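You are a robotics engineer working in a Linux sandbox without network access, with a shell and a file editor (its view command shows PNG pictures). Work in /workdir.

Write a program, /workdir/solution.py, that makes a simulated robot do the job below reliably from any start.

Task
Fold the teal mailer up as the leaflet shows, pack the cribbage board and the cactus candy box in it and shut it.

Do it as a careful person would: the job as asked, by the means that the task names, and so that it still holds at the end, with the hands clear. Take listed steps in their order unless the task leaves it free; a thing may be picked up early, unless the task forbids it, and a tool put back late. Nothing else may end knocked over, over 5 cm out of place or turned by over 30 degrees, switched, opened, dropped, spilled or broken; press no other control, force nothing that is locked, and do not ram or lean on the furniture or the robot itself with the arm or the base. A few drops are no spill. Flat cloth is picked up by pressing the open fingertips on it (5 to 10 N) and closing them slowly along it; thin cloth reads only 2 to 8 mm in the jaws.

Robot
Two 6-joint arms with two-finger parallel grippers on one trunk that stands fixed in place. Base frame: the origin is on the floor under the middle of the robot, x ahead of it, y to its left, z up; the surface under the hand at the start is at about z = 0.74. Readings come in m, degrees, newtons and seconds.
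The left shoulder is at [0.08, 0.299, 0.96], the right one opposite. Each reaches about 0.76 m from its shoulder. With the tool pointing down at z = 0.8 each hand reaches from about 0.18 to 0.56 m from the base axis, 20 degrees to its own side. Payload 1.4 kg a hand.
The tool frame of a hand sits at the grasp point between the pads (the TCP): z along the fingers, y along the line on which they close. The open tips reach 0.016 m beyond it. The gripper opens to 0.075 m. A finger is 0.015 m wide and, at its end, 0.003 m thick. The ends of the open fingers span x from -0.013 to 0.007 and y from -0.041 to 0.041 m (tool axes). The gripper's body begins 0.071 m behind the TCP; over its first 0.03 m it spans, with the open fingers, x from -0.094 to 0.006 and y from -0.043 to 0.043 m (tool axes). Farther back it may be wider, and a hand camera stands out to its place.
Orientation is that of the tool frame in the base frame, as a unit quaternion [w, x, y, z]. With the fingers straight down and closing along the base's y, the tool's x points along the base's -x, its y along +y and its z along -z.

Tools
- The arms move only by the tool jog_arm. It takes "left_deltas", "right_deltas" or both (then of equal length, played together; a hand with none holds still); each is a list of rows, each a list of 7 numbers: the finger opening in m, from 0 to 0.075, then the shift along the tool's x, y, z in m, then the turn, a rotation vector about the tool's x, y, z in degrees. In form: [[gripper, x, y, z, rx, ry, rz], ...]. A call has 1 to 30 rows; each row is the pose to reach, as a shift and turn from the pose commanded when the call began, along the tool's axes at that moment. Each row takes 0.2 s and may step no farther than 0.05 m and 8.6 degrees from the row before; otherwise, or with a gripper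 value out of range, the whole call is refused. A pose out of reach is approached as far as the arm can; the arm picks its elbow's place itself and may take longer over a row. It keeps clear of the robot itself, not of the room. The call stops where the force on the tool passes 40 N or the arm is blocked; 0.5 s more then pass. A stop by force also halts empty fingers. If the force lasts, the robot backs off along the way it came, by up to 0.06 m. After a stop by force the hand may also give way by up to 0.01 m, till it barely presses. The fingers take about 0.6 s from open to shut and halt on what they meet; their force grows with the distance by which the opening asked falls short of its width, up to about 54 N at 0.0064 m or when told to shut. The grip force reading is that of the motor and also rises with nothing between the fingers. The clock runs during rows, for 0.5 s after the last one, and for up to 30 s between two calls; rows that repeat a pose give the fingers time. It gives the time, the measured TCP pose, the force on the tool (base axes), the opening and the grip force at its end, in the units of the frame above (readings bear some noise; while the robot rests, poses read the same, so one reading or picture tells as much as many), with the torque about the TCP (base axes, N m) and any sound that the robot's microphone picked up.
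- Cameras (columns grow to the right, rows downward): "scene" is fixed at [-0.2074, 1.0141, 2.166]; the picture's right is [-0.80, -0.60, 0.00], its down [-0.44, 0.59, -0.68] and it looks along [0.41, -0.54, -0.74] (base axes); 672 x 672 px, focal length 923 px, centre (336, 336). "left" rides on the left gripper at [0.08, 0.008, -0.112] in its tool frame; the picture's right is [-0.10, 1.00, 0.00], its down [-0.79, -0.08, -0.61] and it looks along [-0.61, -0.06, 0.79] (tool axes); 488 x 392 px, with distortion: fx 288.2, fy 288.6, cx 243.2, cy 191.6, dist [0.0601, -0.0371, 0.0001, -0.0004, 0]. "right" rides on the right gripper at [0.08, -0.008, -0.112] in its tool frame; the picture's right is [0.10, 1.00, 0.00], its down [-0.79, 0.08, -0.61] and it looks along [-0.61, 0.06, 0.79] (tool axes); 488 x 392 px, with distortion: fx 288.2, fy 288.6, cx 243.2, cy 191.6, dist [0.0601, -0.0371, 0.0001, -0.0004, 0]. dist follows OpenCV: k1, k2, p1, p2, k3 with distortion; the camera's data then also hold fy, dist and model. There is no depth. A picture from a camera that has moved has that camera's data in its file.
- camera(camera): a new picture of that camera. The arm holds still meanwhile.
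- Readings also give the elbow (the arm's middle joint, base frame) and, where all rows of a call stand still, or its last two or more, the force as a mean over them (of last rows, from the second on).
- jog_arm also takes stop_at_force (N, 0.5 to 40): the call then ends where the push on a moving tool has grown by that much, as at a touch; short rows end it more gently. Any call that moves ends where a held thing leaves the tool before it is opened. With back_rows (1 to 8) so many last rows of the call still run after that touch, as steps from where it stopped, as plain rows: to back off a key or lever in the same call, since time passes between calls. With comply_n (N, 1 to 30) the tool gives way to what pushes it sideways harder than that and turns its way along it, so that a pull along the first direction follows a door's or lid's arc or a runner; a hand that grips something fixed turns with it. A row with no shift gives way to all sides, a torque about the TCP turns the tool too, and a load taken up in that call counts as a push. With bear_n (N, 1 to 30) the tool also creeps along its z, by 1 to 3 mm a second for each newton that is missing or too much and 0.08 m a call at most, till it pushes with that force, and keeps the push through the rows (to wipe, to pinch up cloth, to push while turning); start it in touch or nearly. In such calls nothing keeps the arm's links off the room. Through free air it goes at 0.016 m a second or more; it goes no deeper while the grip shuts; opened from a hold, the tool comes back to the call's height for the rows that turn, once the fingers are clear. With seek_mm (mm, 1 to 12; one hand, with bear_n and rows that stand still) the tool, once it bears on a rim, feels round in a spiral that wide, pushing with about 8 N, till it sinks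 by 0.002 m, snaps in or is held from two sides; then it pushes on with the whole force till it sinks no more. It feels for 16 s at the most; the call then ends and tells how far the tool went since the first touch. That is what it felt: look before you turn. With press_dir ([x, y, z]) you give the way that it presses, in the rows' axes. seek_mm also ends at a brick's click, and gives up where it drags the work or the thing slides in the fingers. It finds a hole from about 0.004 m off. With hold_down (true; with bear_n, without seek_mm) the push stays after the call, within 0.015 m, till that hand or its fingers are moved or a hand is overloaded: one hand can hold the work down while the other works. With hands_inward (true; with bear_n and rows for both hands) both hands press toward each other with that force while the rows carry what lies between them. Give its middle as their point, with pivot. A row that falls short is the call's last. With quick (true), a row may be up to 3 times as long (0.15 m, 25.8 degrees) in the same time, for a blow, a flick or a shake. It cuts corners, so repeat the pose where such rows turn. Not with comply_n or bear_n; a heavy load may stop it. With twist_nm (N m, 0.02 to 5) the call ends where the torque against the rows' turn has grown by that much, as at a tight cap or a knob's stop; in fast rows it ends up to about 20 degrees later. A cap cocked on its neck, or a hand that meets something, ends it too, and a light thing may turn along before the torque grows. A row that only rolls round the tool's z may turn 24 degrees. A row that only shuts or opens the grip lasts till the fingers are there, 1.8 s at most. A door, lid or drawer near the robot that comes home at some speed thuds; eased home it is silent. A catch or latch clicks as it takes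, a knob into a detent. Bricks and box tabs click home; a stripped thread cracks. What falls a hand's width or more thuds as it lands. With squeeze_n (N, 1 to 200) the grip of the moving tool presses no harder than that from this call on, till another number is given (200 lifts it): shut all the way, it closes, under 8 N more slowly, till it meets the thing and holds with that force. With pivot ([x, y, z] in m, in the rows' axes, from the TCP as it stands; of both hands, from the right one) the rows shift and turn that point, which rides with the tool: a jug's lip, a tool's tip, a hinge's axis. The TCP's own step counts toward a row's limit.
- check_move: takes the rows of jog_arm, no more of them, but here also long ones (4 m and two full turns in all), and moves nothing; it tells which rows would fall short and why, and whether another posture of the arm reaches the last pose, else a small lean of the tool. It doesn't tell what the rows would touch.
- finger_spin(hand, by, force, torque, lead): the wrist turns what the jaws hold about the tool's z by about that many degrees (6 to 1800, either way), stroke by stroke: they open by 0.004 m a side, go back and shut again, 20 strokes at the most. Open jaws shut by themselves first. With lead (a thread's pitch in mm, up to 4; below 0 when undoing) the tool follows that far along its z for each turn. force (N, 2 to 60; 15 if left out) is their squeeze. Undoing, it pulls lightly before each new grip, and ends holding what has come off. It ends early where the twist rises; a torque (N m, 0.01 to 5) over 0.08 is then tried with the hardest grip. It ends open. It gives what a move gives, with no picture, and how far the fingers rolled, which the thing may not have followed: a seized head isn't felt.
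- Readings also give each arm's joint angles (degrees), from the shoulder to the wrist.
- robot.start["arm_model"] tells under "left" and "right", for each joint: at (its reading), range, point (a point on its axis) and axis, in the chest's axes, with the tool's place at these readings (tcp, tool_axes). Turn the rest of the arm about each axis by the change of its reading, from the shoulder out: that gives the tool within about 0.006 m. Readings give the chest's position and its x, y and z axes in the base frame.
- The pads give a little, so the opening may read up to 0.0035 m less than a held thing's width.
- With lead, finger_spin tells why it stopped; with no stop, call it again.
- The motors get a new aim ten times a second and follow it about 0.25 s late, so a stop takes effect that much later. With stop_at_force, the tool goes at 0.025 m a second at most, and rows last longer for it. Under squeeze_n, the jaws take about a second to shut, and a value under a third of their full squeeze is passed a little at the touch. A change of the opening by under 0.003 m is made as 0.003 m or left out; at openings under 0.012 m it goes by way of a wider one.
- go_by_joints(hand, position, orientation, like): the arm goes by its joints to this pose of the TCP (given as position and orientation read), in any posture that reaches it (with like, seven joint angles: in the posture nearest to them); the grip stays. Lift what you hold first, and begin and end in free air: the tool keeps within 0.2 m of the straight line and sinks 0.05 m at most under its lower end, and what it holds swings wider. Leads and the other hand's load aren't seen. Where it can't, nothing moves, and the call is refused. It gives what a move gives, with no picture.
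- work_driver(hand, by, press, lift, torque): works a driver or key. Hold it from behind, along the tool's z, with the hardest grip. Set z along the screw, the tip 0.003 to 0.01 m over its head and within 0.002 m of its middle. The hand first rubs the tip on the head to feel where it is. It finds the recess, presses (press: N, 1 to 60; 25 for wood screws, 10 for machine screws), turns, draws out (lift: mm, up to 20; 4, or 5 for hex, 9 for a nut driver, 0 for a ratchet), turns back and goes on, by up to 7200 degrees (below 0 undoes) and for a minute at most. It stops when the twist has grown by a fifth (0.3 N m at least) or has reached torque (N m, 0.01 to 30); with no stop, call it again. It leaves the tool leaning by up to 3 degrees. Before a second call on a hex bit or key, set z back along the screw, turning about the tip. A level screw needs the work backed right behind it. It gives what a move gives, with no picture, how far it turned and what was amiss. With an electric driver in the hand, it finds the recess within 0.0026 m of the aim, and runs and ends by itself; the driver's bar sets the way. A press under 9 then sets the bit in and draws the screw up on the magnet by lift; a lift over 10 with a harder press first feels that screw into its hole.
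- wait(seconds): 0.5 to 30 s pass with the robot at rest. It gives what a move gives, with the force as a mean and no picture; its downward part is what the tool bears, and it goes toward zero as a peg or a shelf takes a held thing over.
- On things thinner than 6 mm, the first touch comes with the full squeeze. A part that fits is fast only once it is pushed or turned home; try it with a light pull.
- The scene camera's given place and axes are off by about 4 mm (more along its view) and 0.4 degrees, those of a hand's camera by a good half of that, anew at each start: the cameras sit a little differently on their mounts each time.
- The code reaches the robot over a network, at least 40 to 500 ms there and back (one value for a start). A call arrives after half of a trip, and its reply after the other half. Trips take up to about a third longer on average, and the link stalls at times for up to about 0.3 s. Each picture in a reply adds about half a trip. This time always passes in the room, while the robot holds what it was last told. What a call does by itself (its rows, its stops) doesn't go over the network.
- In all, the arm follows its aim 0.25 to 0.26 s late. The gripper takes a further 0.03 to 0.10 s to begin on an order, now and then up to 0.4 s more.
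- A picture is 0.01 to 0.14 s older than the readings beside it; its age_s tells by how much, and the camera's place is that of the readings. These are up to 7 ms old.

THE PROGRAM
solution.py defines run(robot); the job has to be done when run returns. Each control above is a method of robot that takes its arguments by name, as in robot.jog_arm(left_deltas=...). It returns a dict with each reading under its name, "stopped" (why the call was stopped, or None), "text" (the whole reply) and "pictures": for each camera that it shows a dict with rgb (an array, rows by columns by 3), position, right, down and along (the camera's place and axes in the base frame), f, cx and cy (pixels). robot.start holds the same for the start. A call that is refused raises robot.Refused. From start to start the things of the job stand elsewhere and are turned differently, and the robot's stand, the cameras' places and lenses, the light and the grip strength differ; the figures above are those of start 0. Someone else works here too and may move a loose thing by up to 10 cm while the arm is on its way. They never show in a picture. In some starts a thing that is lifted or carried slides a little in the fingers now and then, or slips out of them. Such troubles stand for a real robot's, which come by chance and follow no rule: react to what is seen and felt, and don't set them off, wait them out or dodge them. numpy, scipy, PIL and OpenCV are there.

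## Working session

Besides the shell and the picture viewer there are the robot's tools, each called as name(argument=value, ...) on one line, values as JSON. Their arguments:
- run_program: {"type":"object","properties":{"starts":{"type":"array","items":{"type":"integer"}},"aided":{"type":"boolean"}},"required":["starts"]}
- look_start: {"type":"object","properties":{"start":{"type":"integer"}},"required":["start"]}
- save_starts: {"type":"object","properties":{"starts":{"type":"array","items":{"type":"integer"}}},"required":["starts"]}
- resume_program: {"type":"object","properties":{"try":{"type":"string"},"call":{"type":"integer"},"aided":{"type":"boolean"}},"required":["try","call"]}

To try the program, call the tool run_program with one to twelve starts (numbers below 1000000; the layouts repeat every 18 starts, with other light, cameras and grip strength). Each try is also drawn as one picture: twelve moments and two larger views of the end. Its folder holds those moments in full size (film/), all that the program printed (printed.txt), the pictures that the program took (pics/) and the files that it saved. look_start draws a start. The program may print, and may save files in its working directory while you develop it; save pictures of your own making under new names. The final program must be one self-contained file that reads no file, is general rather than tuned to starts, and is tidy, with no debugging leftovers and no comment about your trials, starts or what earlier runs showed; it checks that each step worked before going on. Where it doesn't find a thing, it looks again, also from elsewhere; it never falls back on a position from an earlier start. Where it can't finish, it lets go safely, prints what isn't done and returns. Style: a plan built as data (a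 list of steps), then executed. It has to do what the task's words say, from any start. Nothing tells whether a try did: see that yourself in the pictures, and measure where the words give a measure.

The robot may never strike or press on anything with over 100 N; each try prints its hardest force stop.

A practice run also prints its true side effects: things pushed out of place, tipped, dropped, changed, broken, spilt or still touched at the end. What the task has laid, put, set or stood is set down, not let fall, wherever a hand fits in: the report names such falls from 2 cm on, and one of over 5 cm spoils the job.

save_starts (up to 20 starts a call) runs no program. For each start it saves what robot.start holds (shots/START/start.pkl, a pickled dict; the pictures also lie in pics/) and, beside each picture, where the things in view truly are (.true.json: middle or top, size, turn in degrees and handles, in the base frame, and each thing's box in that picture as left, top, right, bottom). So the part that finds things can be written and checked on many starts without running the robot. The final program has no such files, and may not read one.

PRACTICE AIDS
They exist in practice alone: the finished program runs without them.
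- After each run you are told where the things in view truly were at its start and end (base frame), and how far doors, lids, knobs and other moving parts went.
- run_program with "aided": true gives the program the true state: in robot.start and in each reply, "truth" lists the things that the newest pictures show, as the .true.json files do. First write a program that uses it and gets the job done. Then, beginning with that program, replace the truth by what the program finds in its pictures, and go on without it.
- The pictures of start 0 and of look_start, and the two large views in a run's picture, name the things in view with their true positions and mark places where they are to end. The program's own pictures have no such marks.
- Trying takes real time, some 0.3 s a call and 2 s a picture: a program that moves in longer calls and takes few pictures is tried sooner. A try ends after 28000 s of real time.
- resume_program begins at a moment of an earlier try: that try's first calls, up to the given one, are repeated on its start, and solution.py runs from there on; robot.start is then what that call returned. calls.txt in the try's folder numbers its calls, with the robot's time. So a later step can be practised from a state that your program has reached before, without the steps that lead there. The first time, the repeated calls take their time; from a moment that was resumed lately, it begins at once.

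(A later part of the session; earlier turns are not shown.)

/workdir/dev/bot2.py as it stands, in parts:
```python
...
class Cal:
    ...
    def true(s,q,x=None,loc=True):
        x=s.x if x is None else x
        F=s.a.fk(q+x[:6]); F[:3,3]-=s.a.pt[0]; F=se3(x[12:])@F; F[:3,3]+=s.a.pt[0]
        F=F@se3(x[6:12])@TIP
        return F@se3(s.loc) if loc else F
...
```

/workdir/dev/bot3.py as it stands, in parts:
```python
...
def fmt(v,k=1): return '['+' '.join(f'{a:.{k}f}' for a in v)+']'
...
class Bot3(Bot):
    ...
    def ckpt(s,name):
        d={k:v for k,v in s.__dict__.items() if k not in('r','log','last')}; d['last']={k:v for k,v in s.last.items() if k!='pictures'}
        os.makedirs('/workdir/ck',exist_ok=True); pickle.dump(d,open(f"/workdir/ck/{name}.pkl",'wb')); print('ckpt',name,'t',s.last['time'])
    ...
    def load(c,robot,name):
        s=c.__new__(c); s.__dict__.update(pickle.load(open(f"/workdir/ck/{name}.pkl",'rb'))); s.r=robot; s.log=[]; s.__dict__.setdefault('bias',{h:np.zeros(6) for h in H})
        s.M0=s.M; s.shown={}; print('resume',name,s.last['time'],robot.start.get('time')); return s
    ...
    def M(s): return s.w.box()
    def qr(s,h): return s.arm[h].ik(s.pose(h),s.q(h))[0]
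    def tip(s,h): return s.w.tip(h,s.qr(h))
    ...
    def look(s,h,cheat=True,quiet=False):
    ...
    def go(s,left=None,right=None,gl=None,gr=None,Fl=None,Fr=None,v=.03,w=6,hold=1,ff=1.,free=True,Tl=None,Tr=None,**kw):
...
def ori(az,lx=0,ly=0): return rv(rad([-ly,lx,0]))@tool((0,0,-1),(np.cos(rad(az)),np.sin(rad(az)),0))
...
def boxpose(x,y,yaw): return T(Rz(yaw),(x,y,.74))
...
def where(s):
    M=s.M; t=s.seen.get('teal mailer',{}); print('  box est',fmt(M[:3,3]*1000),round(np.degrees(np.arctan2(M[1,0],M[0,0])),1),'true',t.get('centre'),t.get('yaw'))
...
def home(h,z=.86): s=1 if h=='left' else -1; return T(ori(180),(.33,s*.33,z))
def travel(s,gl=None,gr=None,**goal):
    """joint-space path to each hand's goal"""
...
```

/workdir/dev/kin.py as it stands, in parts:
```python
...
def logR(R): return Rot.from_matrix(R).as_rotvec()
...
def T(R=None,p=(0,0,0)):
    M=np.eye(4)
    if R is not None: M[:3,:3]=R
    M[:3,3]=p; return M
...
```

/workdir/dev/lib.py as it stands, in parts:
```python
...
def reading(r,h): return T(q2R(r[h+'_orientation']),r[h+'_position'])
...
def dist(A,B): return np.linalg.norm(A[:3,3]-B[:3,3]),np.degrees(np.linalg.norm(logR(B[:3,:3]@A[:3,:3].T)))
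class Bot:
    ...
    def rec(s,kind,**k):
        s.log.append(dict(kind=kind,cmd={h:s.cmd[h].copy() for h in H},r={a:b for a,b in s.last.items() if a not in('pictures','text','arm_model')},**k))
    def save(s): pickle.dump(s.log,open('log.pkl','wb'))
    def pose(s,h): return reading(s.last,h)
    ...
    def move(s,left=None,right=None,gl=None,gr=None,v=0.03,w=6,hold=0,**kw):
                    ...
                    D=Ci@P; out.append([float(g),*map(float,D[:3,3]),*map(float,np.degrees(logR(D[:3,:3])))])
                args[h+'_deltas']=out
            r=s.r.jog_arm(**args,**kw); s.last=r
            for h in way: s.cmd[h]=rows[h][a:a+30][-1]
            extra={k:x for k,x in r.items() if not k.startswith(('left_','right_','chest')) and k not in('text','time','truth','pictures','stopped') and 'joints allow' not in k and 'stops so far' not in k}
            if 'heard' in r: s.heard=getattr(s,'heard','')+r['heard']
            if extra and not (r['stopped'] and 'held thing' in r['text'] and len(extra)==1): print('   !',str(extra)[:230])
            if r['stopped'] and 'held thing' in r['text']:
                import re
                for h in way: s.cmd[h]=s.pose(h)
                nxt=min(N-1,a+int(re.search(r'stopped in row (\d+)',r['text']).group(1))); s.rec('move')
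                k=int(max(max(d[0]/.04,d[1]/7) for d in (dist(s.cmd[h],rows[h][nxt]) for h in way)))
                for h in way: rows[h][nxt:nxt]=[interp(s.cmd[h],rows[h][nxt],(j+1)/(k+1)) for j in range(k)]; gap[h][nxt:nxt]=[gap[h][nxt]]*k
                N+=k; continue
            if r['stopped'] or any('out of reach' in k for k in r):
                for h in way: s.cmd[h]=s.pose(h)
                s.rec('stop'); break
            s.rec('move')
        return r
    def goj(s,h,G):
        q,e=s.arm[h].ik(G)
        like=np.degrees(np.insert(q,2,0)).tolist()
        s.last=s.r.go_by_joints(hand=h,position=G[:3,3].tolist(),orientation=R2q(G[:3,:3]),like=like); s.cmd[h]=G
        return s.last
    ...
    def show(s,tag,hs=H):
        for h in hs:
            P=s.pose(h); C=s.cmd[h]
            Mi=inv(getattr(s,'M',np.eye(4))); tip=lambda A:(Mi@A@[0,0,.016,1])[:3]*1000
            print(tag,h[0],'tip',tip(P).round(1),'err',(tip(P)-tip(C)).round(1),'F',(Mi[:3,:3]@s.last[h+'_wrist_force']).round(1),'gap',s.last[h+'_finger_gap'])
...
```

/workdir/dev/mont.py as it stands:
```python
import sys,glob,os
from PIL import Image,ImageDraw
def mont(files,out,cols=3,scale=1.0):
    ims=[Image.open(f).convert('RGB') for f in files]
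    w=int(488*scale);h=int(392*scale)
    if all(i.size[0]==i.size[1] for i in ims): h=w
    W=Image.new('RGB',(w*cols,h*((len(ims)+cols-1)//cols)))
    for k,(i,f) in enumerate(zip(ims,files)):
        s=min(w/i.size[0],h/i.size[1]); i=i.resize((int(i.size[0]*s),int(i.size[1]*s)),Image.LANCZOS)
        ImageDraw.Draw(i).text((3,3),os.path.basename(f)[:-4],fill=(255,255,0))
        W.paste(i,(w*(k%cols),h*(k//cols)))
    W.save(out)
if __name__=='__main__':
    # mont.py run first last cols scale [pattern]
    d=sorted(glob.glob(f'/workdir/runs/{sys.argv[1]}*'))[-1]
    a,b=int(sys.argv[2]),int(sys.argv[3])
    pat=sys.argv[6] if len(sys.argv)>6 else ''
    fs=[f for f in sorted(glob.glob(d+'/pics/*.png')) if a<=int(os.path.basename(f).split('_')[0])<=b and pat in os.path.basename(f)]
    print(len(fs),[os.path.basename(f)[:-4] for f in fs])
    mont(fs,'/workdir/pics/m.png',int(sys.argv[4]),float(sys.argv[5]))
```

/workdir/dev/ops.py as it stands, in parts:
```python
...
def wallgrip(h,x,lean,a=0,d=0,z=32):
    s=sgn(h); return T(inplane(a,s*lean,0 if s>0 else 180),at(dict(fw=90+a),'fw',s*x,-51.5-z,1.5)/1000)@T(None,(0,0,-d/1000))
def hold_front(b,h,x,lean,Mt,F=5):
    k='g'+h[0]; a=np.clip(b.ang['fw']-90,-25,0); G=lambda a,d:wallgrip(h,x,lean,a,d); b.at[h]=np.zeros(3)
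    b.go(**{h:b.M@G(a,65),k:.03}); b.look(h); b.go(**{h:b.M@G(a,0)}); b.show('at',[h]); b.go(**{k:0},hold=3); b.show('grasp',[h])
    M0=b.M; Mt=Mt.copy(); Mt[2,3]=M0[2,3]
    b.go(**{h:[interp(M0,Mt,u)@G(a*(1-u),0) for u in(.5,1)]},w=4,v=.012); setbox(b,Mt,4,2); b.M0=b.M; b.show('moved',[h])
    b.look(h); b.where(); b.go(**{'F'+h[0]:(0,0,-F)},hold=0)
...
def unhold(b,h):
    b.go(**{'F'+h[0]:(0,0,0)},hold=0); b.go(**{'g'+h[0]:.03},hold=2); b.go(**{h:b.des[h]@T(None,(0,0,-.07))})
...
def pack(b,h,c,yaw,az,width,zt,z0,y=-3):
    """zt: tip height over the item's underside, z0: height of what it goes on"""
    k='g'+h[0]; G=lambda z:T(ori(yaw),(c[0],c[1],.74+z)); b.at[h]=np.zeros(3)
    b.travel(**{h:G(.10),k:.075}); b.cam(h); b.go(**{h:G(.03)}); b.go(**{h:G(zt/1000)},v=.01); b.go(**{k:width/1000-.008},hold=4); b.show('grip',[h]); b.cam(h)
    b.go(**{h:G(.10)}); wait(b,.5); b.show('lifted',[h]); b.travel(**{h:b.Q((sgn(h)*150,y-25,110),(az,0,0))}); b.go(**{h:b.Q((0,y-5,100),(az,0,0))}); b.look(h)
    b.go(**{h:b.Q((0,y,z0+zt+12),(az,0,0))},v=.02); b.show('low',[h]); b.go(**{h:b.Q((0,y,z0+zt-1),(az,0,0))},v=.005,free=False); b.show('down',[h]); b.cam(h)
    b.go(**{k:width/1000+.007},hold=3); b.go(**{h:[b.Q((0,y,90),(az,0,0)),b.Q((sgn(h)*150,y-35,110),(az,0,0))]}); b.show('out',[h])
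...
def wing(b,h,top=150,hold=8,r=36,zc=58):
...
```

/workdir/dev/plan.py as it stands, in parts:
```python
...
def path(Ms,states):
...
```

```bash
cd /workdir; python3 - <<'E'
import json,glob
for s in range(18):
    seen={}
    for f in glob.glob(f'shots/{s}/pics/*.true.json'):
        d=json.load(open(f)); d=d if isinstance(d,list) else d.get('things',d)
        for t in d:
            if t['name'] in('teal mailer','cribbage board','cactus candy box'): seen.setdefault(t['name'],[t,[]])[1].append(f.split('_')[-1][0])
    print(s,' | '.join(f"{n[:4]} {t['centre'][:2]} {t['yaw']:.0f} {t.get('size')} {''.join(c)}" for n,(t,c) in sorted(seen.items())))
E
grep -rh "body" runs/052*/printed.txt | head -3
```

```text
0 cact [0.48, -0.247] 151 [0.095, 0.055, 0.019] srl | crib [0.697, 0.408] -89 [0.115, 0.042, 0.017] srl | teal [0.438, 0.17] -80 [0.176, 0.103, 0.003] srl
1 cact [0.41, -0.441] 29 [0.095, 0.055, 0.019] srl | crib [0.611, 0.167] 176 [0.115, 0.042, 0.017] srl | teal [0.398, -0.004] -119 [0.176, 0.103, 0.003] srl
2 cact [0.369, -0.272] -40 [0.095, 0.055, 0.019] srl | crib [0.412, 0.395] 127 [0.115, 0.042, 0.017] srl | teal [0.257, 0.151] -120 [0.176, 0.103, 0.003] srl
3 cact [0.281, -0.259] 154 [0.095, 0.055, 0.019] srl | crib [0.514, 0.361] -156 [0.115, 0.042, 0.017] srl | teal [0.34, 0.192] -153 [0.176, 0.103, 0.003] srl
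4 cact [0.4, -0.275] 27 [0.095, 0.055, 0.019] srl | crib [0.38, 0.414] -111 [0.115, 0.042, 0.017] srl | teal [0.313, 0.138] -118 [0.176, 0.103, 0.003] srl
5 cact [0.335, -0.272] -49 [0.095, 0.055, 0.019] srl | crib [0.334, 0.357] -169 [0.115, 0.042, 0.017] srl | teal [0.484, 0.18] 169 [0.176, 0.103, 0.003] srl
6 cact [0.406, -0.287] 176 [0.095, 0.055, 0.019] srl | crib [0.591, 0.437] -14 [0.115, 0.042, 0.017] srl | teal [0.421, 0.165] -108 [0.176, 0.103, 0.003] srl
7 cact [0.344, -0.185] 25 [0.095, 0.055, 0.019] srl | crib [0.625, 0.33] -161 [0.115, 0.042, 0.017] srl | teal [0.396, 0.101] -64 [0.176, 0.103, 0.003] srl
8 cact [0.349, -0.303] 143 [0.095, 0.055, 0.019] srl | crib [0.526, 0.346] -117 [0.115, 0.042, 0.017] srl | teal [0.293, 0.074] -88 [0.176, 0.103, 0.003] srl
9 cact [0.466, -0.387] 4 [0.095, 0.055, 0.019] srl | crib [0.681, 0.124] -23 [0.115, 0.042, 0.017] srl | teal [0.457, -0.052] -71 [0.176, 0.103, 0.003] srl
10 cact [0.323, -0.207] 82 [0.095, 0.055, 0.019] srl | crib [0.316, 0.357] -155 [0.115, 0.042, 0.017] srl | teal [0.47, 0.033] 47 [0.176, 0.103, 0.003] srl
11 cact [0.23, -0.163] 91 [0.095, 0.055, 0.019] srl | crib [0.529, 0.264] 51 [0.115, 0.042, 0.017] srl | teal [0.408, 0.015] -99 [0.176, 0.103, 0.003] srl
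12 cact [0.325, -0.238] 148 [0.095, 0.055, 0.019] srl | crib [0.516, 0.422] -146 [0.115, 0.042, 0.017] srl | teal [0.39, 0.114] -82 [0.176, 0.103, 0.003] srl
13 cact [0.417, -0.363] 53 [0.095, 0.055, 0.019] srl | crib [0.692, 0.246] -132 [0.115, 0.042, 0.017] srl | teal [0.426, -0.079] -61 [0.176, 0.103, 0.003] srl
14 cact [0.542, -0.253] -55 [0.095, 0.055, 0.019] srl | crib [0.648, 0.306] -80 [0.115, 0.042, 0.017] srl | teal [0.421, 0.043] -109 [0.176, 0.103, 0.003] srl
15 cact [0.355, -0.304] 2 [0.095, 0.055, 0.019] srl | crib [0.577, 0.157] 6 [0.115, 0.042, 0.017] srl | teal [0.363, -0.017] -108 [0.176, 0.103, 0.003] srl
16 cact [0.39, -0.255] 54 [0.095, 0.055, 0.019] srl | crib [0.344, 0.276] 8 [0.115, 0.042, 0.017] srl | teal [0.28, 0.012] -102 [0.176, 0.103, 0.003] srl
17 cact [0.382, -0.203] 111 [0.095, 0.055, 0.019] srl | crib [0.471, 0.434] 82 [0.115, 0.042, 0.017] srl | teal [0.255, 0.072] -85 [0.176, 0.103, 0.003] srl
   ! {'right hand out of reach, approached as far as the arm can': "row 2 (row 2: the arm would meet the robot's body; short by 0.014 m and 0.0 degrees)"}
```

```bash
cd /workdir; cat > solution.py <<'E'
import sys; sys.path.insert(0,'/workdir/dev')
from ops import *
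def probe(b,h,G):
    D=inv(b.cmd[h])@G@inv(TIP); r=b.r.check_move(**{h+'_deltas':[[.075,*map(float,D[:3,3]),*map(float,np.degrees(logR(D[:3,:3])))]]}); return r
@guarded
def run(robot):
    b=Bot3.load(robot,'q'); Q=b.Q
    b.bias[L]*=0; b.qd[L]=b.qr(L); b.des[L]=b.tip(L)
    b.go(left=T(None,(-.01,.04,.05))@b.des[L]); b.show('L')
    unhold(b,R); b.go(right=T(None,(0,-.06,.02))@b.des[R]); b.look(R); b.where()
    b.travel(right=T(ori(220),(.3,-.2,.86)))
    for i,(x,y,az,lx,ly) in enumerate([(.23,-.163,271,0,0),(.23,-.163,271,0,-20),(.23,-.163,271,0,20),(.23,-.163,271,10,0),(.25,-.163,271,0,0),(.27,-.163,271,0,0),(.23,-.163,180,0,0),(.25,-.163,180,0,0),(.27,-.163,180,0,0),(.29,-.163,180,0,0),(.23,-.163,120,0,0),(.23,-.3,271,0,0),(.23,-.4,271,0,0)]):
        r=probe(b,R,T(ori(az,lx,ly),(x,y,.746)))
        print(x,y,az,lx,ly,r['text'][:260].replace('\n',' ') if i else {k:v for k,v in r.items()})
E
```

```text
(no output)
```

resume_program(try="072_start11", call=275, aided=true)

```text
start 11: the program ran to its end; ended at 501 s after 20 calls; force stops 0; side effects: none; picture: runs/074_start11/film.png
truly, at the start (base frame, m): teal mailer middle [0.408, 0.015, 0.741], turned -99.0 degrees; cribbage board middle [0.529, 0.264, 0.748], turned 51.0 degrees; teal mailer inside top [0.412, 0.014, 0.743], turned -99.0 degrees; cactus candy box middle [0.23, -0.163, 0.749], turned 91.0 degrees; teal mailer right front ear middle [0.31, -0.079, 0.741], turned to -0.0 degrees (shut 90.0, open 0.0); teal mailer right outer wall middle [0.389, -0.104, 0.741], turned to -0.0 degrees (shut 90.0, open 0.0); teal mailer right wall top middle [0.383, -0.138, 0.741], turned to -0.0 degrees (shut 90.0, open 0.0); teal mailer right inner wall middle [0.378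, -0.172, 0.741], turned to -0.0 degrees (shut 90.0, open 0.0); teal mailer front wall middle [0.326, 0.028, 0.741], turned to 0.0 degrees (shut 90.0, open 0.0); teal mailer right back ear middle [0.471, -0.104, 0.741], turned to 0.0 degrees (shut 90.0, open 0.0); teal mailer back wall middle [0.49, 0.001, 0.741], turned to -0.0 degrees (shut 90.0, open 0.0); teal mailer left front ear middle [0.344, 0.134, 0.741], turned to -0.0 degrees (shut 90.0, open 0.0); teal mailer right lid wing middle [0.554, -0.11, 0.741], turned to 0.0 degrees (shut 90.0, open 0.0); teal mailer left outer wall middle [0.427, 0.133, 0.741], turned to -0.0 degrees (shut 90.0, open 0.0); teal mailer lid middle [0.57, -0.011, 0.741], turned to -0.0 degrees (shut 90.0, open 0.0); teal mailer left back ear middle [0.505, 0.108, 0.741], turned to 0.0 degrees (shut 90.0, open 0.0)
truly, at the end (base frame, m): teal mailer middle [0.382, 0.035, 0.741], turned -93.0 degrees; cribbage board middle [0.336, 0.454, 0.748], turned -1.0 degrees; cactus candy box middle [0.23, -0.163, 0.749], turned 91.0 degrees; teal mailer left wall top middle [0.386, 0.12, 0.805], turned to 86.2 degrees (shut 90.0, open 0.0); teal mailer left front ear middle [0.357, 0.122, 0.771], turned to 89.5 degrees (shut 90.0, open 0.0); teal mailer left lid wing middle [0.439, 0.133, 0.854], turned to 0.6 degrees (shut 90.0, open 0.0); teal mailer left outer wall middle [0.386, 0.124, 0.773], turned to 89.6 degrees (shut 90.0, open 0.0); teal mailer left inner wall middle [0.386, 0.117, 0.774], turned to 93.1 degrees (shut 90.0, open 0.0); teal mailer front wall middle [0.331, 0.038, 0.773], turned to 90.5 degrees (shut 90.0, open 0.0); teal mailer lid middle [0.434, 0.033, 0.854], turned to -0.7 degrees (shut 90.0, open 0.0); teal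 mailer tuck flap middle [0.436, 0.033, 0.932], turned to 0.2 degrees (shut 90.0, open 0.0); teal mailer right wall top middle [0.378, -0.05, 0.805], turned to 86.7 degrees (shut 90.0, open 0.0); teal mailer right lid wing middle [0.43, -0.067, 0.854], turned to -1.3 degrees (shut 90.0, open 0.0); teal mailer back wall middle [0.433, 0.033, 0.773], turned to 89.6 degrees (shut 90.0, open 0.0); teal mailer right outer wall middle [0.377, -0.053, 0.773], turned to 89.6 degrees (shut 90.0, open 0.0); teal mailer right inner wall middle [0.378, -0.046, 0.774], turned to 92.6 degrees (shut 90.0, open 0.0)
truly, parts that move: teal mailer right front ear turns from 90 (shut) to 0 (open) degrees: -0 at the start, -0 to -0 on the way, -0 at the end; teal mailer right outer wall turns from 90 (shut) to 0 (open) degrees: -0 at the start, -0 to 89.6 on the way, 89.6 at the end; teal mailer right wall top turns from 90 (shut) to 0 (open) degrees: -0 at the start, -0 to 86.7 on the way, 86.7 at the end; teal mailer right inner wall turns from 90 (shut) to 0 (open) degrees: -0 at the start, -0 to 92.6 on the way, 92.6 at the end; teal mailer front wall turns from 90 (shut) to 0 (open) degrees: 0 at the start, 0 to 90.7 on the way, 90.5 at the end; teal mailer right back ear turns from 90 (shut) to 0 (open) degrees: 0 at the start, 0 to 0 on the way, 0 at the end; teal mailer back wall turns from 90 (shut) to 0 (open) degrees: -0 at the start, -0 to 89.6 on the way, 89.6 at the end; teal mailer left front ear turns from 90 (shut) to 0 (open) degrees: -0 at the start, -0 to 89.5 on the way, 89.5 at the end
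ll', 'centre': [0.386, 0.124, 0.773], 'moves': 'turns', 'axis': [1.0, -0.05, 0.0], 'pivot': [0.386, 0.123, 0.741], 'now': 89.6, 'shut_open': [90.0, 0.0]}, {'name': 'teal mailer left inner wall', 'centre': [0.386, 0.117, 0.774], 'handles': [[0.386, 0.116, 0.751]], 'moves': 'turns', 'axis': [1.0, -0.05, 0.0], 'pivot': [0.386, 0.117, 0.805], 'now': 93.1, 'shut_open': [90.0, 0.0]}, {'name': 'teal mailer left back ear', 'centre': [0.415, 0.119, 0.772], 'handles': [[0.398, 0.12, 0.768]], 'moves': 'turns', 'axis': [0.01, 0.0, 1.0], 'pivot': [0.437, 0.118, 0.774], 'now': 89.4, 'shut_open': [90.0, 0.0]}, {'name': 'teal mailer front wall', 'centre': [0.331, 0.038, 0.773], 'moves': 'turns', 'axis': [0.05, 1.0, 0.0], 'pivot': [0.33, 0.038, 0.741], 'now': 90.5, 'shut_open': [90.0, 0.0]}, {'name': 'teal mailer lid', 'centre': [0.434, 0.033, 0.854], 'moves': 'turns', 'axis': [-0.05, -1.0, 0.0], 'pivot': [0.434, 0.033, 0.804], 'now': -0.7, 'shut_open': [90.0, 0.0]}, {'name': 'teal mailer tuck flap', 'centre': [0.436, 0.033, 0.932], 'handles': [[0.436, 0.033, 0.952]], 'moves': 'turns', 'axis': [-0.05, -1.0, 0.0], 'pivot': [0.435, 0.033, 0.904], 'now': 0.2, 'shut_open': [90.0, 0.0]}, {'name': 'teal mailer right wall top', 'centre': [0.378, -0.05, 0.805], 'moves': 'turns', 'axis': [-1.0, 0.05, 0.0], 'pivot': [0.377, -0.053, 0.804], 'now': 86.7, 'shut_open': [90.0, 0.0]}, {'name': 'teal mailer right lid wing', 'centre': [0.43, -0.067, 0.854], 'handles': [[0.43, -0.09, 0.864]], 'moves': 'turns', 'axis': [-0.02, 0.0, -1.0], 'pivot': [0.431, -0.044, 0.853], 'now': -1.3, 'shut_open': [90.0, 0.0]}, {'name': 'teal mailer back wall', 'centre': [0.433, 0.033, 0.773], 'moves': 'turns', 'axis': [-0.05, -1.0, 0.0], 'pivot': [0.433, 0.033, 0.741], 'now': 89.6, 'shut_open': [90.0, 0.0]}, {'name': 'teal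 mailer right outer wall', 'centre': [0.377, -0.053, 0.773], 'moves': 'turns', 'axis': [-1.0, 0.05, 0.0], 'pivot': [0.377, -0.053, 0.741], 'now': 89.6, 'shut_open': [90.0, 0.0]}], 'pictures': {}}
0.23 -0.163 271 0 -20 every row is in reach
0.23 -0.163 271 0 20 every row is in reach
0.23 -0.163 271 10 0 every row is in reach
0.25 -0.163 271 0 0 every row is in reach
0.27 -0.163 271 0 0 every row is in reach
0.23 -0.163 180 0 0 every row is in reach
0.25 -0.163 180 0 0 every row is in reach
0.27 -0.163 180 0 0 every row is in reach
0.29 -0.163 180 0 0 every row is in reach
0.23 -0.163 120 0 0 every row is in reach
0.23 -0.3 271 0 0 every row is in reach
0.23 -0.4 271 0 0 every row is in reach
```

```bash
cd /workdir; grep -o "'text': '[^']\{0,200\}" runs/074*/printed.txt | head; grep -n "body" -B6 runs/052*/printed.txt | cut -c1-250 | tail -12; grep -n "park" runs/052*/solution.py
```

```text
'text': 'every row is in reach
1-resume i 298.4 298.8
2:   ! {'right hand out of reach, approached as far as the arm can': "row 2 (row 2: the arm would meet the robot's body; short by 0.014 m and 0.0 degrees)"}
7:    park(b,R,(.23,-.163),271,(.30,-.48),181)
```

```bash
cd /workdir; cat > solution.py <<'E'
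import sys; sys.path.insert(0,'/workdir/dev')
from ops import *
@guarded
def run(robot):
    b=Bot3.load(robot,'q'); Q=b.Q
    b.bias[L]*=0; b.qd[L]=b.qr(L); b.des[L]=b.tip(L)
    b.go(left=T(None,(-.01,.04,.05))@b.des[L]); b.show('L')
    unhold(b,R); b.go(right=T(None,(0,-.06,.02))@b.des[R]); b.look(R); b.where(); b.travel(right=T(ori(240),(.28,-.25,.86)))
    pack(b,L,(.336,.454),179,180,42,4,3); b.travel(left=home(L))
    pack(b,R,(.23,-.163),271,0,55,6,20); b.cam('scene'); b.ckpt('r')
    b.travel(right=b.M@wallgrip(R,46,38,0,65)); hold_front(b,R,46,38,boxpose(.348,.037,-111)); wing(b,L); b.ckpt('s')
E
```

```text
(no output)
```

resume_program(try="072_start11", call=275, aided=true)

```text
start 11: the program ran to its end; ended at 582 s after 59 calls; force stops 0; side effects: prize box front is still touched; picture: runs/075_start11/film.png
truly, at the start (base frame, m): teal mailer middle [0.408, 0.015, 0.741], turned -99.0 degrees; cribbage board middle [0.529, 0.264, 0.748], turned 51.0 degrees; teal mailer inside top [0.412, 0.014, 0.743], turned -99.0 degrees; cactus candy box middle [0.23, -0.163, 0.749], turned 91.0 degrees; teal mailer right front ear middle [0.31, -0.079, 0.741], turned to -0.0 degrees (shut 90.0, open 0.0); teal mailer right outer wall middle [0.389, -0.104, 0.741], turned to -0.0 degrees (shut 90.0, open 0.0); teal mailer right wall top middle [0.383, -0.138, 0.741], turned to -0.0 degrees (shut 90.0, open 0.0); teal mailer right inner wall middle [0.378, -0.172, 0.741], turned to -0.0 degrees (shut 90.0, open 0.0); teal mailer front wall middle [0.326, 0.028, 0.741], turned to 0.0 degrees (shut 90.0, open 0.0); teal mailer right back ear middle [0.471, -0.104, 0.741], turned to 0.0 degrees (shut 90.0, open 0.0);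 teal mailer back wall middle [0.49, 0.001, 0.741], turned to -0.0 degrees (shut 90.0, open 0.0); teal mailer left front ear middle [0.344, 0.134, 0.741], turned to -0.0 degrees (shut 90.0, open 0.0); teal mailer right lid wing middle [0.554, -0.11, 0.741], turned to 0.0 degrees (shut 90.0, open 0.0); teal mailer left outer wall middle [0.427, 0.133, 0.741], turned to -0.0 degrees (shut 90.0, open 0.0); teal mailer lid middle [0.57, -0.011, 0.741], turned to -0.0 degrees (shut 90.0, open 0.0); teal mailer left back ear middle [0.505, 0.108, 0.741], turned to 0.0 degrees (shut 90.0, open 0.0)
truly, at the end (base frame, m): teal mailer middle [0.355, 0.048, 0.743], turned -109.0 degrees; cactus candy box middle [0.345, 0.043, 0.771], turned 70.0 degrees; teal mailer front wall middle [0.305, 0.065, 0.773], turned to 89.4 degrees (shut 90.0, open 0.0); teal mailer right wall top middle [0.326, -0.032, 0.806], turned to 86.4 degrees (shut 90.0, open 0.0); teal mailer right inner wall middle [0.328, -0.028, 0.775], turned to 92.9 degrees (shut 90.0, open 0.0); teal mailer right outer wall middle [0.325, -0.035, 0.774], turned to 89.6 degrees (shut 90.0, open 0.0); teal mailer left lid wing middle [0.427, 0.129, 0.856], turned to 5.9 degrees (shut 90.0, open 0.0); teal mailer right back ear middle [0.353, -0.041, 0.773], turned to 89.5 degrees (shut 90.0, open 0.0); teal mailer back wall middle [0.402, 0.032, 0.776], turned to 91.0 degrees (shut 90.0, open 0.0); teal mailer left wall top middle [0.382, 0.129, 0.806], turned to 86.3 degrees (shut 90.0, open 0.0); teal mailer right lid wing middle [0.364, -0.061, 0.857], turned to -1.2 degrees (shut 90.0, open 0.0); teal mailer lid middle [0.397, 0.034, 0.857], turned to 3.0 degrees (shut 90.0, open 0.0); teal mailer left inner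 wall middle [0.381, 0.125, 0.776], turned to 93.0 degrees (shut 90.0, open 0.0); teal mailer left outer wall middle [0.383, 0.132, 0.774], turned to 89.6 degrees (shut 90.0, open 0.0); teal mailer tuck flap middle [0.39, 0.036, 0.934], turned to 0.1 degrees (shut 90.0, open 0.0)
truly, parts that move: teal mailer right front ear turns from 90 (shut) to 0 (open) degrees: -0 at the start, -0 to -0 on the way, -0 at the end; teal mailer right outer wall turns from 90 (shut) to 0 (open) degrees: -0 at the start, -0 to 89.6 on the way, 89.6 at the end; teal mailer right wall top turns from 90 (shut) to 0 (open) degrees: -0 at the start, -0 to 86.7 on the way, 86.4 at the end; teal mailer right inner wall turns from 90 (shut) to 0 (open) degrees: -0 at the start, -0 to 92.9 on the way, 92.9 at the end; teal mailer front wall turns from 90 (shut) to 0 (open) degrees: 0 at the start, 0 to 91.2 on the way, 89.4 at the end; teal mailer right back ear turns from 90 (shut) to 0 (open) degrees: 0 at the start, 0 to 89.5 on the way, 89.5 at the end; teal mailer back wall turns from 90 (shut) to 0 (open) degrees: -0 at the start, -0 to 91.2 on the way, 91 at the end; teal mailer left front ear turns from 90 (shut) to 0 (open) degrees: -0 at the start, -0 to 89.5 on the way, 89.4 at the end
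resume q 488.7 488.8
L |l[-135.5 -40.6 111.9] e[-1.2 -2.2 -3.4] F[0 1 -1] g25.5/0 |r[48.4 -52.2 34.1] e[1.8 -0.1 0.8] F[0 -0 -1] g2.5/53 bw=90 fw=91 lbe=89 lfe=90 liw=93 low=90 lwt=86 riw=93 row=90 rwt=87
  look32 r 119/249 chi13 [1.9 -1.9 1.3] 
  box est [378.4 33.0 740.0] -92.8 true [0.382, 0.035, 0.741] -93.0
grip |l[-417.4 -64.0 3.6] e[1.0 -0.8 -0.5] F[-1 0 1] g41.2/52 |M[-3 4 1] -0 t0 
lifted |l[-415.8 -63.9 99.6] e[2.5 -0.7 -0.5] F[0 -0 -0] g41.2/52 |M[-3 4 1] -0 t0 
  look33 l 19/143 chi8 [0.0 0.0 0.0] BAD
   warn larm=-23(tf)
low |l[2.6 0.0 18.2] e[2.6 3.0 -0.8] F[0 -0 0] g41.2/52 |M[-6 8 1] 2 t0 rbe=89
   warn larm=-22(tf)
down |l[1.7 -1.8 8.2] e[1.7 1.2 2.2] F[-0 1 0] g41.2/53 |M[-7 6 1] 2 t0 
out |l[-148.2 -36.7 107.4] e[1.8 1.3 -2.6] F[1 3 -0] g49.0/0 |M[-8 3 1] 3 t0 
grip |r[199.6 -137.8 4.2] e[-3.5 0.7 -1.6] F[-1 0 4] g54.3/52 |M[-8 3 1] 3 t0 
lifted |r[207.8 -136.8 97.8] e[4.7 1.8 -1.9] F[-1 -1 -1] g54.3/53 |M[-8 3 1] 3 t0 
  look34 r 0/0 chi0 [0.0 0.0 0.0] BAD
   warn rarm=-7(tf)
low |r[-6.8 3.2 54.9] e[-6.8 6.2 16.9] F[-0 -1 -0] g54.3/52 |M[-8 3 1] 3 t0 
   warn rarm=-10(tf)
down |r[-4.1 0.8 34.2] e[-4.1 3.8 9.2] F[0 -0 -0] g54.3/53 |M[-8 3 1] 3 t0 
out |r[152.2 -33.5 110.4] e[2.2 4.5 0.4] F[-1 1 1] g62.4/0 |M[-9 6 1] 1 t0 
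ckpt r t 547.8
  look35 r 58/183 chi3 [1.1 -1.3 -0.2] 
at |r[40.9 -46.2 41.2] e[-5.1 5.5 7.7] F[1 -1 2] g30.5/0 |M[-9 6 1] 1 t0 
grasp |r[39.2 -45.5 42.1] e[-6.8 6.3 8.6] F[2 -1 0] g2.5/53 |M[-8 10 2] -0 t0 
moved |r[37.1 -33.0 43.5] e[-8.9 18.5 10.1] F[-1 2 4] g2.5/53 |M[-11 26 8] -1 t4 
  look36 r 10/98 chi1 [0.0 0.0 0.0] BAD
  box est [348.0 37.0 740.0] -111.0 true [0.376, 0.038, 0.748] -112.0
   warn ljoint=4(J4)
  look37 l 132/166 chi58 [9.2 -19.5 -6.9] 
behind |l[-109.1 72.1 118.7] e[3.4 -0.1 -4.7] F[0 -1 -1] |M[-9 18 4] -1 t3 
llw40 |l[-112.8 30.3 118.5] e[-4.7 3.3 -0.0] F[-3 2 -1] |M[-10 15 5] -0 t4 bw=91 l=6 llw=19
llw100 |l[-82.9 27.5 124.6] e[-8.8 17.4 8.6] F[-3 3 1] |M[-10 14 6] -0 t5 l=14
llw150 |l[-51.3 49.1 133.5] e[-6.0 20.9 12.3] F[-1 1 0] |M[-10 14 6] -0 t5 l=9 llw=8
held |l[-50.9 49.5 133.6] e[-5.7 21.3 12.4] F[-1 2 0] |M[-10 12 5] -0 t4 
free |l[-152.8 -5.2 151.9] e[-0.4 1.1 4.8] F[1 -1 0] |M[-13 3 3] 2 t1 l=3
ckpt s t 581.5
```

```bash
cd /workdir; python3 - <<'E'
import sys; sys.path.insert(0,'dev')
from ops import *
for n in 'c h j2 k2 o p q r s'.split():
    d=pickle.load(open(f'ck/{n}.pkl','rb'))
    print(n,{h:np.degrees(d['bias'][h]).round(1) for h in H} if 'bias' in d else None)
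    for h in H:
        P=reading(d['last'],h); print('    ',h,np.round(dist(P,d['cmd'][h]),4), d['F'][h].round(1))
E
grep -c . runs/075*/printed.txt; python3 dev/mont.py 075 0 999 4 .7
```

```text
c {'left': array([-0.4,  0.1, -0.1, -0.1, -0. , -0.6]), 'right': array([0., 0., 0., 0., 0., 0.])}
     left [0.007  0.8855] [0. 0. 0.]
     right [0.0033 0.2   ] [ 0.  0. -0.]
h {'left': array([ 0.1, -0.3,  0.2, -0.4, -0.4,  0.4]), 'right': array([-0.1,  0.1, -0.2, -0.2,  0. , -0.1])}
     left [0.0082 1.2121] [0. 0. 0.]
     right [0.0021 0.5859] [0. 0. 0.]
j2 {'left': array([-0. , -0. ,  0. , -0.1, -0.1,  0.2]), 'right': array([-0.1,  0.4, -0.6,  0.4,  0.2,  0. ])}
     left [0.0028 1.0326] [0. 0. 0.]
     right [0.0017 0.6292] [0. 0. 0.]
k2 {'left': array([-0.1,  0.5,  0. , -0.3,  0.3, -0.3]), 'right': array([ 0. ,  0.2, -0.2,  0.5,  0.5, -0. ])}
     left [0.0234 5.4254] [-0. -0. -5.]
     right [0.0027 0.2802] [0. 0. 0.]
o {'left': array([-0.1,  0.5,  0. , -0.3,  0.3, -0.3]), 'right': array([-0. , -0.1, -0. , -0. ,  1. ,  0.1])}
     left [0.0257 5.2409] [-0. -0. -5.]
     right [0.0083 0.8942] [0. 0. 0.]
p {'left': array([ 1.2,  0.7,  1.2, -0.1,  3. ,  0.9]), 'right': array([-0.5,  0. ,  0.3,  1.6,  0.4, -0.3])}
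     left [0.012  4.2595] [0. 0. 0.]
     right [0.0366 6.912 ] [-0. -0. -5.]
q {'left': array([-0.3,  0.1, -0.3,  0.7,  0.1, -0.6]), 'right': array([-0.3,  0.3, -0.2,  1.6,  0.9,  0.1])}
     left [0.0072 0.6573] [0. 0. 0.]
     right [0.0354 7.6547] [-0. -0. -5.]
r {'left': array([ 0.2,  0.3, -0.8, -0.4,  0.4,  0. ]), 'right': array([ 1.1,  3. , -0. ,  2.2,  2.5,  2. ])}
     left [0.0038 0.7981] [0. 0. 0.]
     right [0.0198 5.3158] [0. 0. 0.]
s {'left': array([-0. ,  0.2, -0.5,  0.3,  0.2, -0.7]), 'right': array([1.3, 3. , 0.5, 3. , 0.3, 1.5])}
     left [0.0048 0.8225] [0. 0. 0.]
     right [ 0.076  15.0244] [-0. -0. -5.]
36
16 ['326_scene', '332_right', '335_left', '339_left', '344_left', '348_left', '353_right', '357_right', '362_right', '366_right', '369_scene', '372_right', '376_right', '379_left', '381_left', '385_left']
```

View /workdir/pics/m.png

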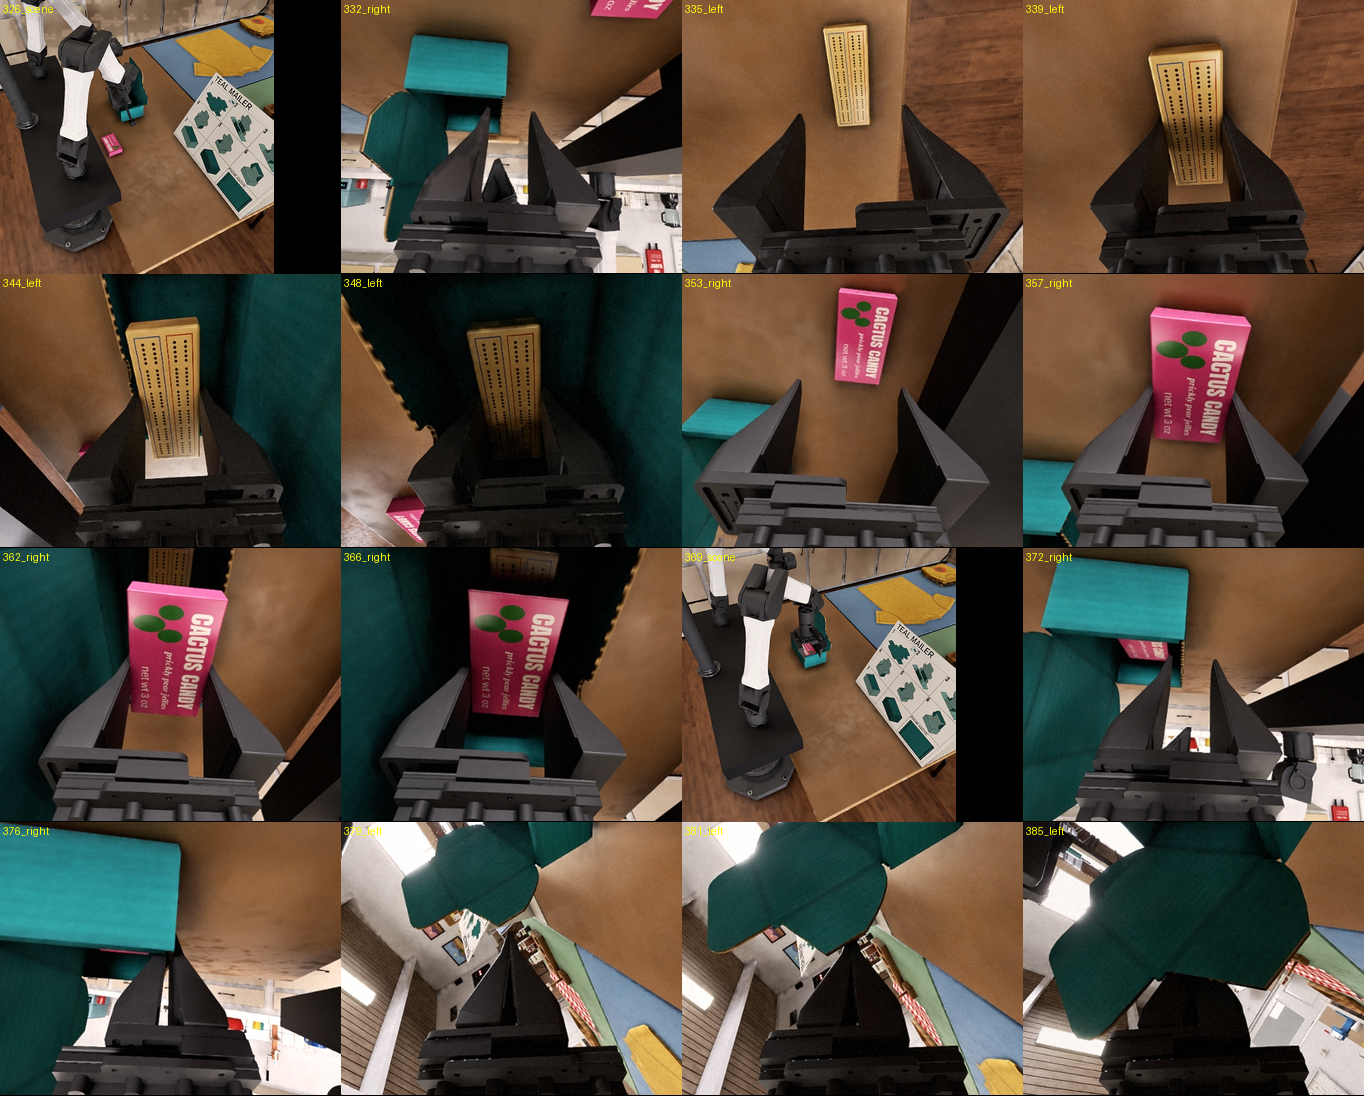

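```bash
cd /workdir; cat > solution.py <<'E'
import sys; sys.path.insert(0,'/workdir/dev')
from ops import *
@guarded
def run(robot):
    b=Bot3.load(robot,'q'); Q=b.Q
    b.bias[L]*=0; b.qd[L]=b.qr(L); b.des[L]=b.tip(L)
    b.go(left=T(None,(-.01,.04,.05))@b.des[L]); b.show('L')
    unhold(b,R); b.go(right=T(None,(0,-.06,.02))@b.des[R]); b.look(R); b.where(); b.travel(right=T(ori(240),(.28,-.25,.86)))
    b.travel(left=home(L))
    pack(b,R,(.23,-.163),271,0,55,6,3); b.save()
    print('\n'*3)
    for e in b.log:
        if e['kind']=='cam': continue
        P=reading(e['r'],R); C=e['cmd'][R]; q=np.radians(np.array(e['r']['right_joint angles'])[IDX]); qm=b.arm[R].ik(P,q)[0]; qc=b.arm[R].ik(C,q)[0]
        print(e['r']['time'],e['kind'],fmt(np.degrees(qm),0),fmt(np.degrees(qc-qm)),fmt((C-P)[:3,3]*1000,0),e['r']['right_joint angles'][2],[k for k in e['r'] if not k.startswith(('left_','right_','chest')) and k not in('time','truth','stopped')])
E
```

```text
(no output)
```

resume_program(try="072_start11", call=275, aided=true)

```text
start 11: the program ran to its end; ended at 523 s after 24 calls; force stops 0; side effects: none; picture: runs/076_start11/film.png
truly, at the start (base frame, m): teal mailer middle [0.408, 0.015, 0.741], turned -99.0 degrees; cribbage board middle [0.529, 0.264, 0.748], turned 51.0 degrees; teal mailer inside top [0.412, 0.014, 0.743], turned -99.0 degrees; cactus candy box middle [0.23, -0.163, 0.749], turned 91.0 degrees; teal mailer right front ear middle [0.31, -0.079, 0.741], turned to -0.0 degrees (shut 90.0, open 0.0); teal mailer right outer wall middle [0.389, -0.104, 0.741], turned to -0.0 degrees (shut 90.0, open 0.0); teal mailer right wall top middle [0.383, -0.138, 0.741], turned to -0.0 degrees (shut 90.0, open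 0.0); teal mailer right inner wall middle [0.378, -0.172, 0.741], turned to -0.0 degrees (shut 90.0, open 0.0); teal mailer front wall middle [0.326, 0.028, 0.741], turned to 0.0 degrees (shut 90.0, open 0.0); teal mailer right back ear middle [0.471, -0.104, 0.741], turned to 0.0 degrees (shut 90.0, open 0.0); teal mailer back wall middle [0.49, 0.001, 0.741], turned to -0.0 degrees (shut 90.0, open 0.0); teal mailer left front ear middle [0.344, 0.134, 0.741], turned to -0.0 degrees (shut 90.0, open 0.0); teal mailer right lid wing middle [0.554, -0.11, 0.741], turned to 0.0 degrees (shut 90.0, open 0.0); teal mailer left outer wall middle [0.427, 0.133, 0.741], turned to -0.0 degrees (shut 90.0, open 0.0); teal mailer lid middle [0.57, -0.011, 0.741], turned to -0.0 degrees (shut 90.0, open 0.0); teal mailer left back ear middle [0.505, 0.108, 0.741], turned to 0.0 degrees (shut 90.0, open 0.0)
truly, at the end (base frame, m): teal mailer middle [0.381, 0.036, 0.741], turned -92.0 degrees; cribbage board middle [0.336, 0.454, 0.748], turned -1.0 degrees; teal mailer inside top [0.385, 0.036, 0.743], turned -92.0 degrees; cactus candy box middle [0.378, 0.033, 0.752], turned 87.0 degrees; teal mailer right wall top middle [0.377, -0.049, 0.805], turned to 86.4 degrees (shut 90.0, open 0.0); teal mailer right lid wing middle [0.432, -0.066, 0.854], turned to -1.3 degrees (shut 90.0, open 0.0); teal mailer right outer wall middle [0.377, -0.052, 0.773], turned to 89.6 degrees (shut 90.0, open 0.0); teal mailer right inner wall middle [0.378, -0.045, 0.774], turned to 92.9 degrees (shut 90.0, open 0.0); teal mailer front wall middle [0.329, 0.038, 0.773], turned to 89.0 degrees (shut 90.0, open 0.0); teal mailer lid middle [0.435, 0.034, 0.854], turned to -1.4 degrees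 (shut 90.0, open 0.0); teal mailer tuck flap middle [0.439, 0.034, 0.932], turned to 0.2 degrees (shut 90.0, open 0.0); teal mailer back wall middle [0.433, 0.034, 0.773], turned to 88.9 degrees (shut 90.0, open 0.0); teal mailer left lid wing middle [0.439, 0.134, 0.854], turned to -0.6 degrees (shut 90.0, open 0.0); teal mailer left wall top middle [0.384, 0.121, 0.805], turned to 86.3 degrees (shut 90.0, open 0.0); teal mailer left front ear middle [0.354, 0.122, 0.772], turned to 89.4 degrees (shut 90.0, open 0.0); teal mailer left outer wall middle [0.384, 0.125, 0.773], turned to 89.6 degrees (shut 90.0, open 0.0)
truly, parts that move: teal mailer right front ear turns from 90 (shut) to 0 (open) degrees: -0 at the start, -0 to -0 on the way, -0 at the end; teal mailer right outer wall turns from 90 (shut) to 0 (open) degrees: -0 at the start, -0 to 89.6 on the way, 89.6 at the end; teal mailer right wall top turns from 90 (shut) to 0 (open) degrees: -0 at the start, -0 to 86.7 on the way, 86.4 at the end; teal mailer right inner wall turns from 90 (shut) to 0 (open) degrees: -0 at the start, -0 to 92.9 on the way, 92.9 at the end; teal mailer front wall turns from 90 (shut) to 0 (open) degrees: 0 at the start, 0 to 90.7 on the way, 89 at the end; teal mailer right back ear turns from 90 (shut) to 0 (open) degrees: 0 at the start, 0 to 0 on the way, 0 at the end; teal mailer back wall turns from 90 (shut) to 0 (open) degrees: -0 at the start, -0 to 89.6 on the way, 88.9 at the end; teal mailer left front ear turns from 90 (shut) to 0 (open) degrees: -0 at the start, -0 to 89.5 on the way, 89.4 at the end
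3.5] F[0 -1 -0] g54.3/52 |M[-4 4 1] -0 t0 
down |r[-4.0 -0.7 14.4] e[-4.0 2.3 6.4] F[1 0 -0] g54.3/52 |M[-4 4 1] -0 t0 
out |r[152.7 -37.6 108.9] e[2.7 0.4 -1.1] F[-1 1 1] g61.6/0 |M[-4 3 1] 1 t0 




490.4 move [39 25 125 2 61 -41] [0.2 2.3 0.7 3.2 3.3 0.4] [-14 -21 -23] 0.0 ["left joints allow a turn about the tool's z of"]
491.5 move [38 25 125 1 60 -41] [0.3 1.2 -0.1 1.8 2.5 0.1] [-4 -10 -12] 0.0 ["right joints allow a turn about the tool's z of"]
493.0 move [38 25 125 1 60 -41] [0.3 1.4 0.0 1.9 2.6 0.2] [-6 -11 -14] 0.0 ["right joints allow a turn about the tool's z of"]
494.4 move [32 11 129 13 57 -47] [0.7 1.5 0.2 3.9 3.4 0.1] [-13 -14 -18] 0.0 ["right joints allow a turn about the tool's z of"]
495.9 move [23 6 130 26 54 -59] [0.7 0.6 0.4 3.5 3.9 0.5] [-14 -13 -11] 0.0 ["right joints allow a turn about the tool's z of"]
498.5 move [19 3 126 50 87 -43] [1.3 0.5 -1.0 4.3 4.8 3.0] [-10 -11 7] 0.0 ["right joints allow a turn about the tool's z of"]
500.6 move [19 3 126 50 87 -43] [1.3 0.4 -1.0 4.2 4.8 3.0] [-10 -11 7] 0.0 ["left joints allow a turn about the tool's z of"]
502.3 move [46 1 132 44 89 -45] [1.4 2.8 -0.9 3.9 2.0 2.0] [-11 -12 -3] 0.0 ["right joints allow a turn about the tool's z of"]
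503.9 move [47 15 137 26 89 -45] [0.9 2.7 0.4 3.6 1.6 2.0] [-19 -20 -7] 0.0 ["right joints allow a turn about the tool's z of"]
505.4 move [46 20 140 20 89 -45] [0.6 2.6 0.6 3.3 1.4 2.0] [-19 -21 -6] 0.0 ["right joints allow a turn about the tool's z of"]
507.2 move [46 20 140 20 88 -45] [0.7 2.4 0.4 3.4 1.5 1.8] [-18 -20 -6] 0.0 ["right joints allow a turn about the tool's z of"]
509.1 move [45 1 133 45 88 -46] [1.6 3.2 -2.2 4.2 1.8 2.5] [-8 -6 0] 0.0 ["right joints allow a turn about the tool's z of"]
512.3 move [39 25 98 55 88 -48] [0.2 4.0 -1.1 3.0 2.3 1.5] [-8 -12 -15] 0.0 ["right joints allow a turn about the tool's z of"]
514.4 move [50 55 50 74 88 -37] [0.7 5.2 -1.8 3.0 2.2 1.8] [-10 -11 -29] 0.0 ["right joints allow a turn about the tool's z of"]
516.3 move [50 61 56 62 89 -38] [0.2 4.3 1.3 0.8 1.7 0.7] [-14 -21 -36] 0.0 ["right joints allow a turn about the tool's z of"]
517.7 move [50 62 58 59 88 -38] [0.0 4.4 1.4 1.1 1.4 0.7] [-16 -24 -36] 0.0 ["right joints allow a turn about the tool's z of"]
520.1 move [50 62 58 59 88 -38] [0.1 4.4 1.4 1.2 1.4 1.0] [-17 -24 -36] 0.0 ["right joints allow a turn about the tool's z of"]
522.8 move [39 23 103 54 88 -50] [0.5 3.0 0.3 1.5 2.2 1.7] [-10 -11 -14] 0.0 ["right joints allow a turn about the tool's z of"]
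```

```bash
cd /workdir
python3 - <<'E'
s=open('dev/lib.py').read()
s=s.replace("""                import re
                for h in way: s.cmd[h]=s.pose(h)
""","""                import re
                for h in H:
                    if h not in way: way[h]=None; rows[h]=[s.cmd[h]]*N; gap[h]=[s.grip[h]]*N
                    s.cmd[h]=s.pose(h)
""")
s=s.replace("""                for h in way: s.cmd[h]=s.pose(h)
                s.rec('stop'); break""","""                for h in H: s.cmd[h]=s.pose(h)
                s.rec('stop'); break""")
open('dev/lib.py','w').write(s)
E
cat >> dev/ops.py <<'E'
def resync(b):
    for h in H:
        b.goj(h,b.pose(h)); b.bias[h]=np.zeros(6); b.qd[h]=b.qr(h); b.des[h]=b.tip(h); b.F[h]=np.zeros(3); b.dirn[h]=np.zeros(6)
E
cat > solution.py <<'E'
import sys; sys.path.insert(0,'/workdir/dev')
from ops import *
@guarded
def run(robot):
    b=Bot3.load(robot,'q'); Q=b.Q
    for h in H: b.bias[h]*=0; b.qd[h]=b.qr(h); b.des[h]=b.tip(h); b.cmd[h]=b.pose(h); b.F[h]*=0
    b.go(left=T(None,(-.01,.04,.05))@b.des[L]); b.show('L')
    unhold(b,R); b.go(right=T(None,(0,-.06,.02))@b.des[R]); resync(b); b.show('sync'); b.look(R); b.where(); b.travel(right=T(ori(240),(.28,-.25,.86)))
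    pack(b,L,(.336,.454),179,180,42,4,3); b.travel(left=home(L))
    pack(b,R,(.23,-.163),271,0,55,6,20); b.ckpt('r')
    b.travel(right=b.M@wallgrip(R,46,38,0,65)); hold_front(b,R,46,38,boxpose(.348,.037,-111)); wing(b,L); b.ckpt('s')
E
```

```text
(no output)
```

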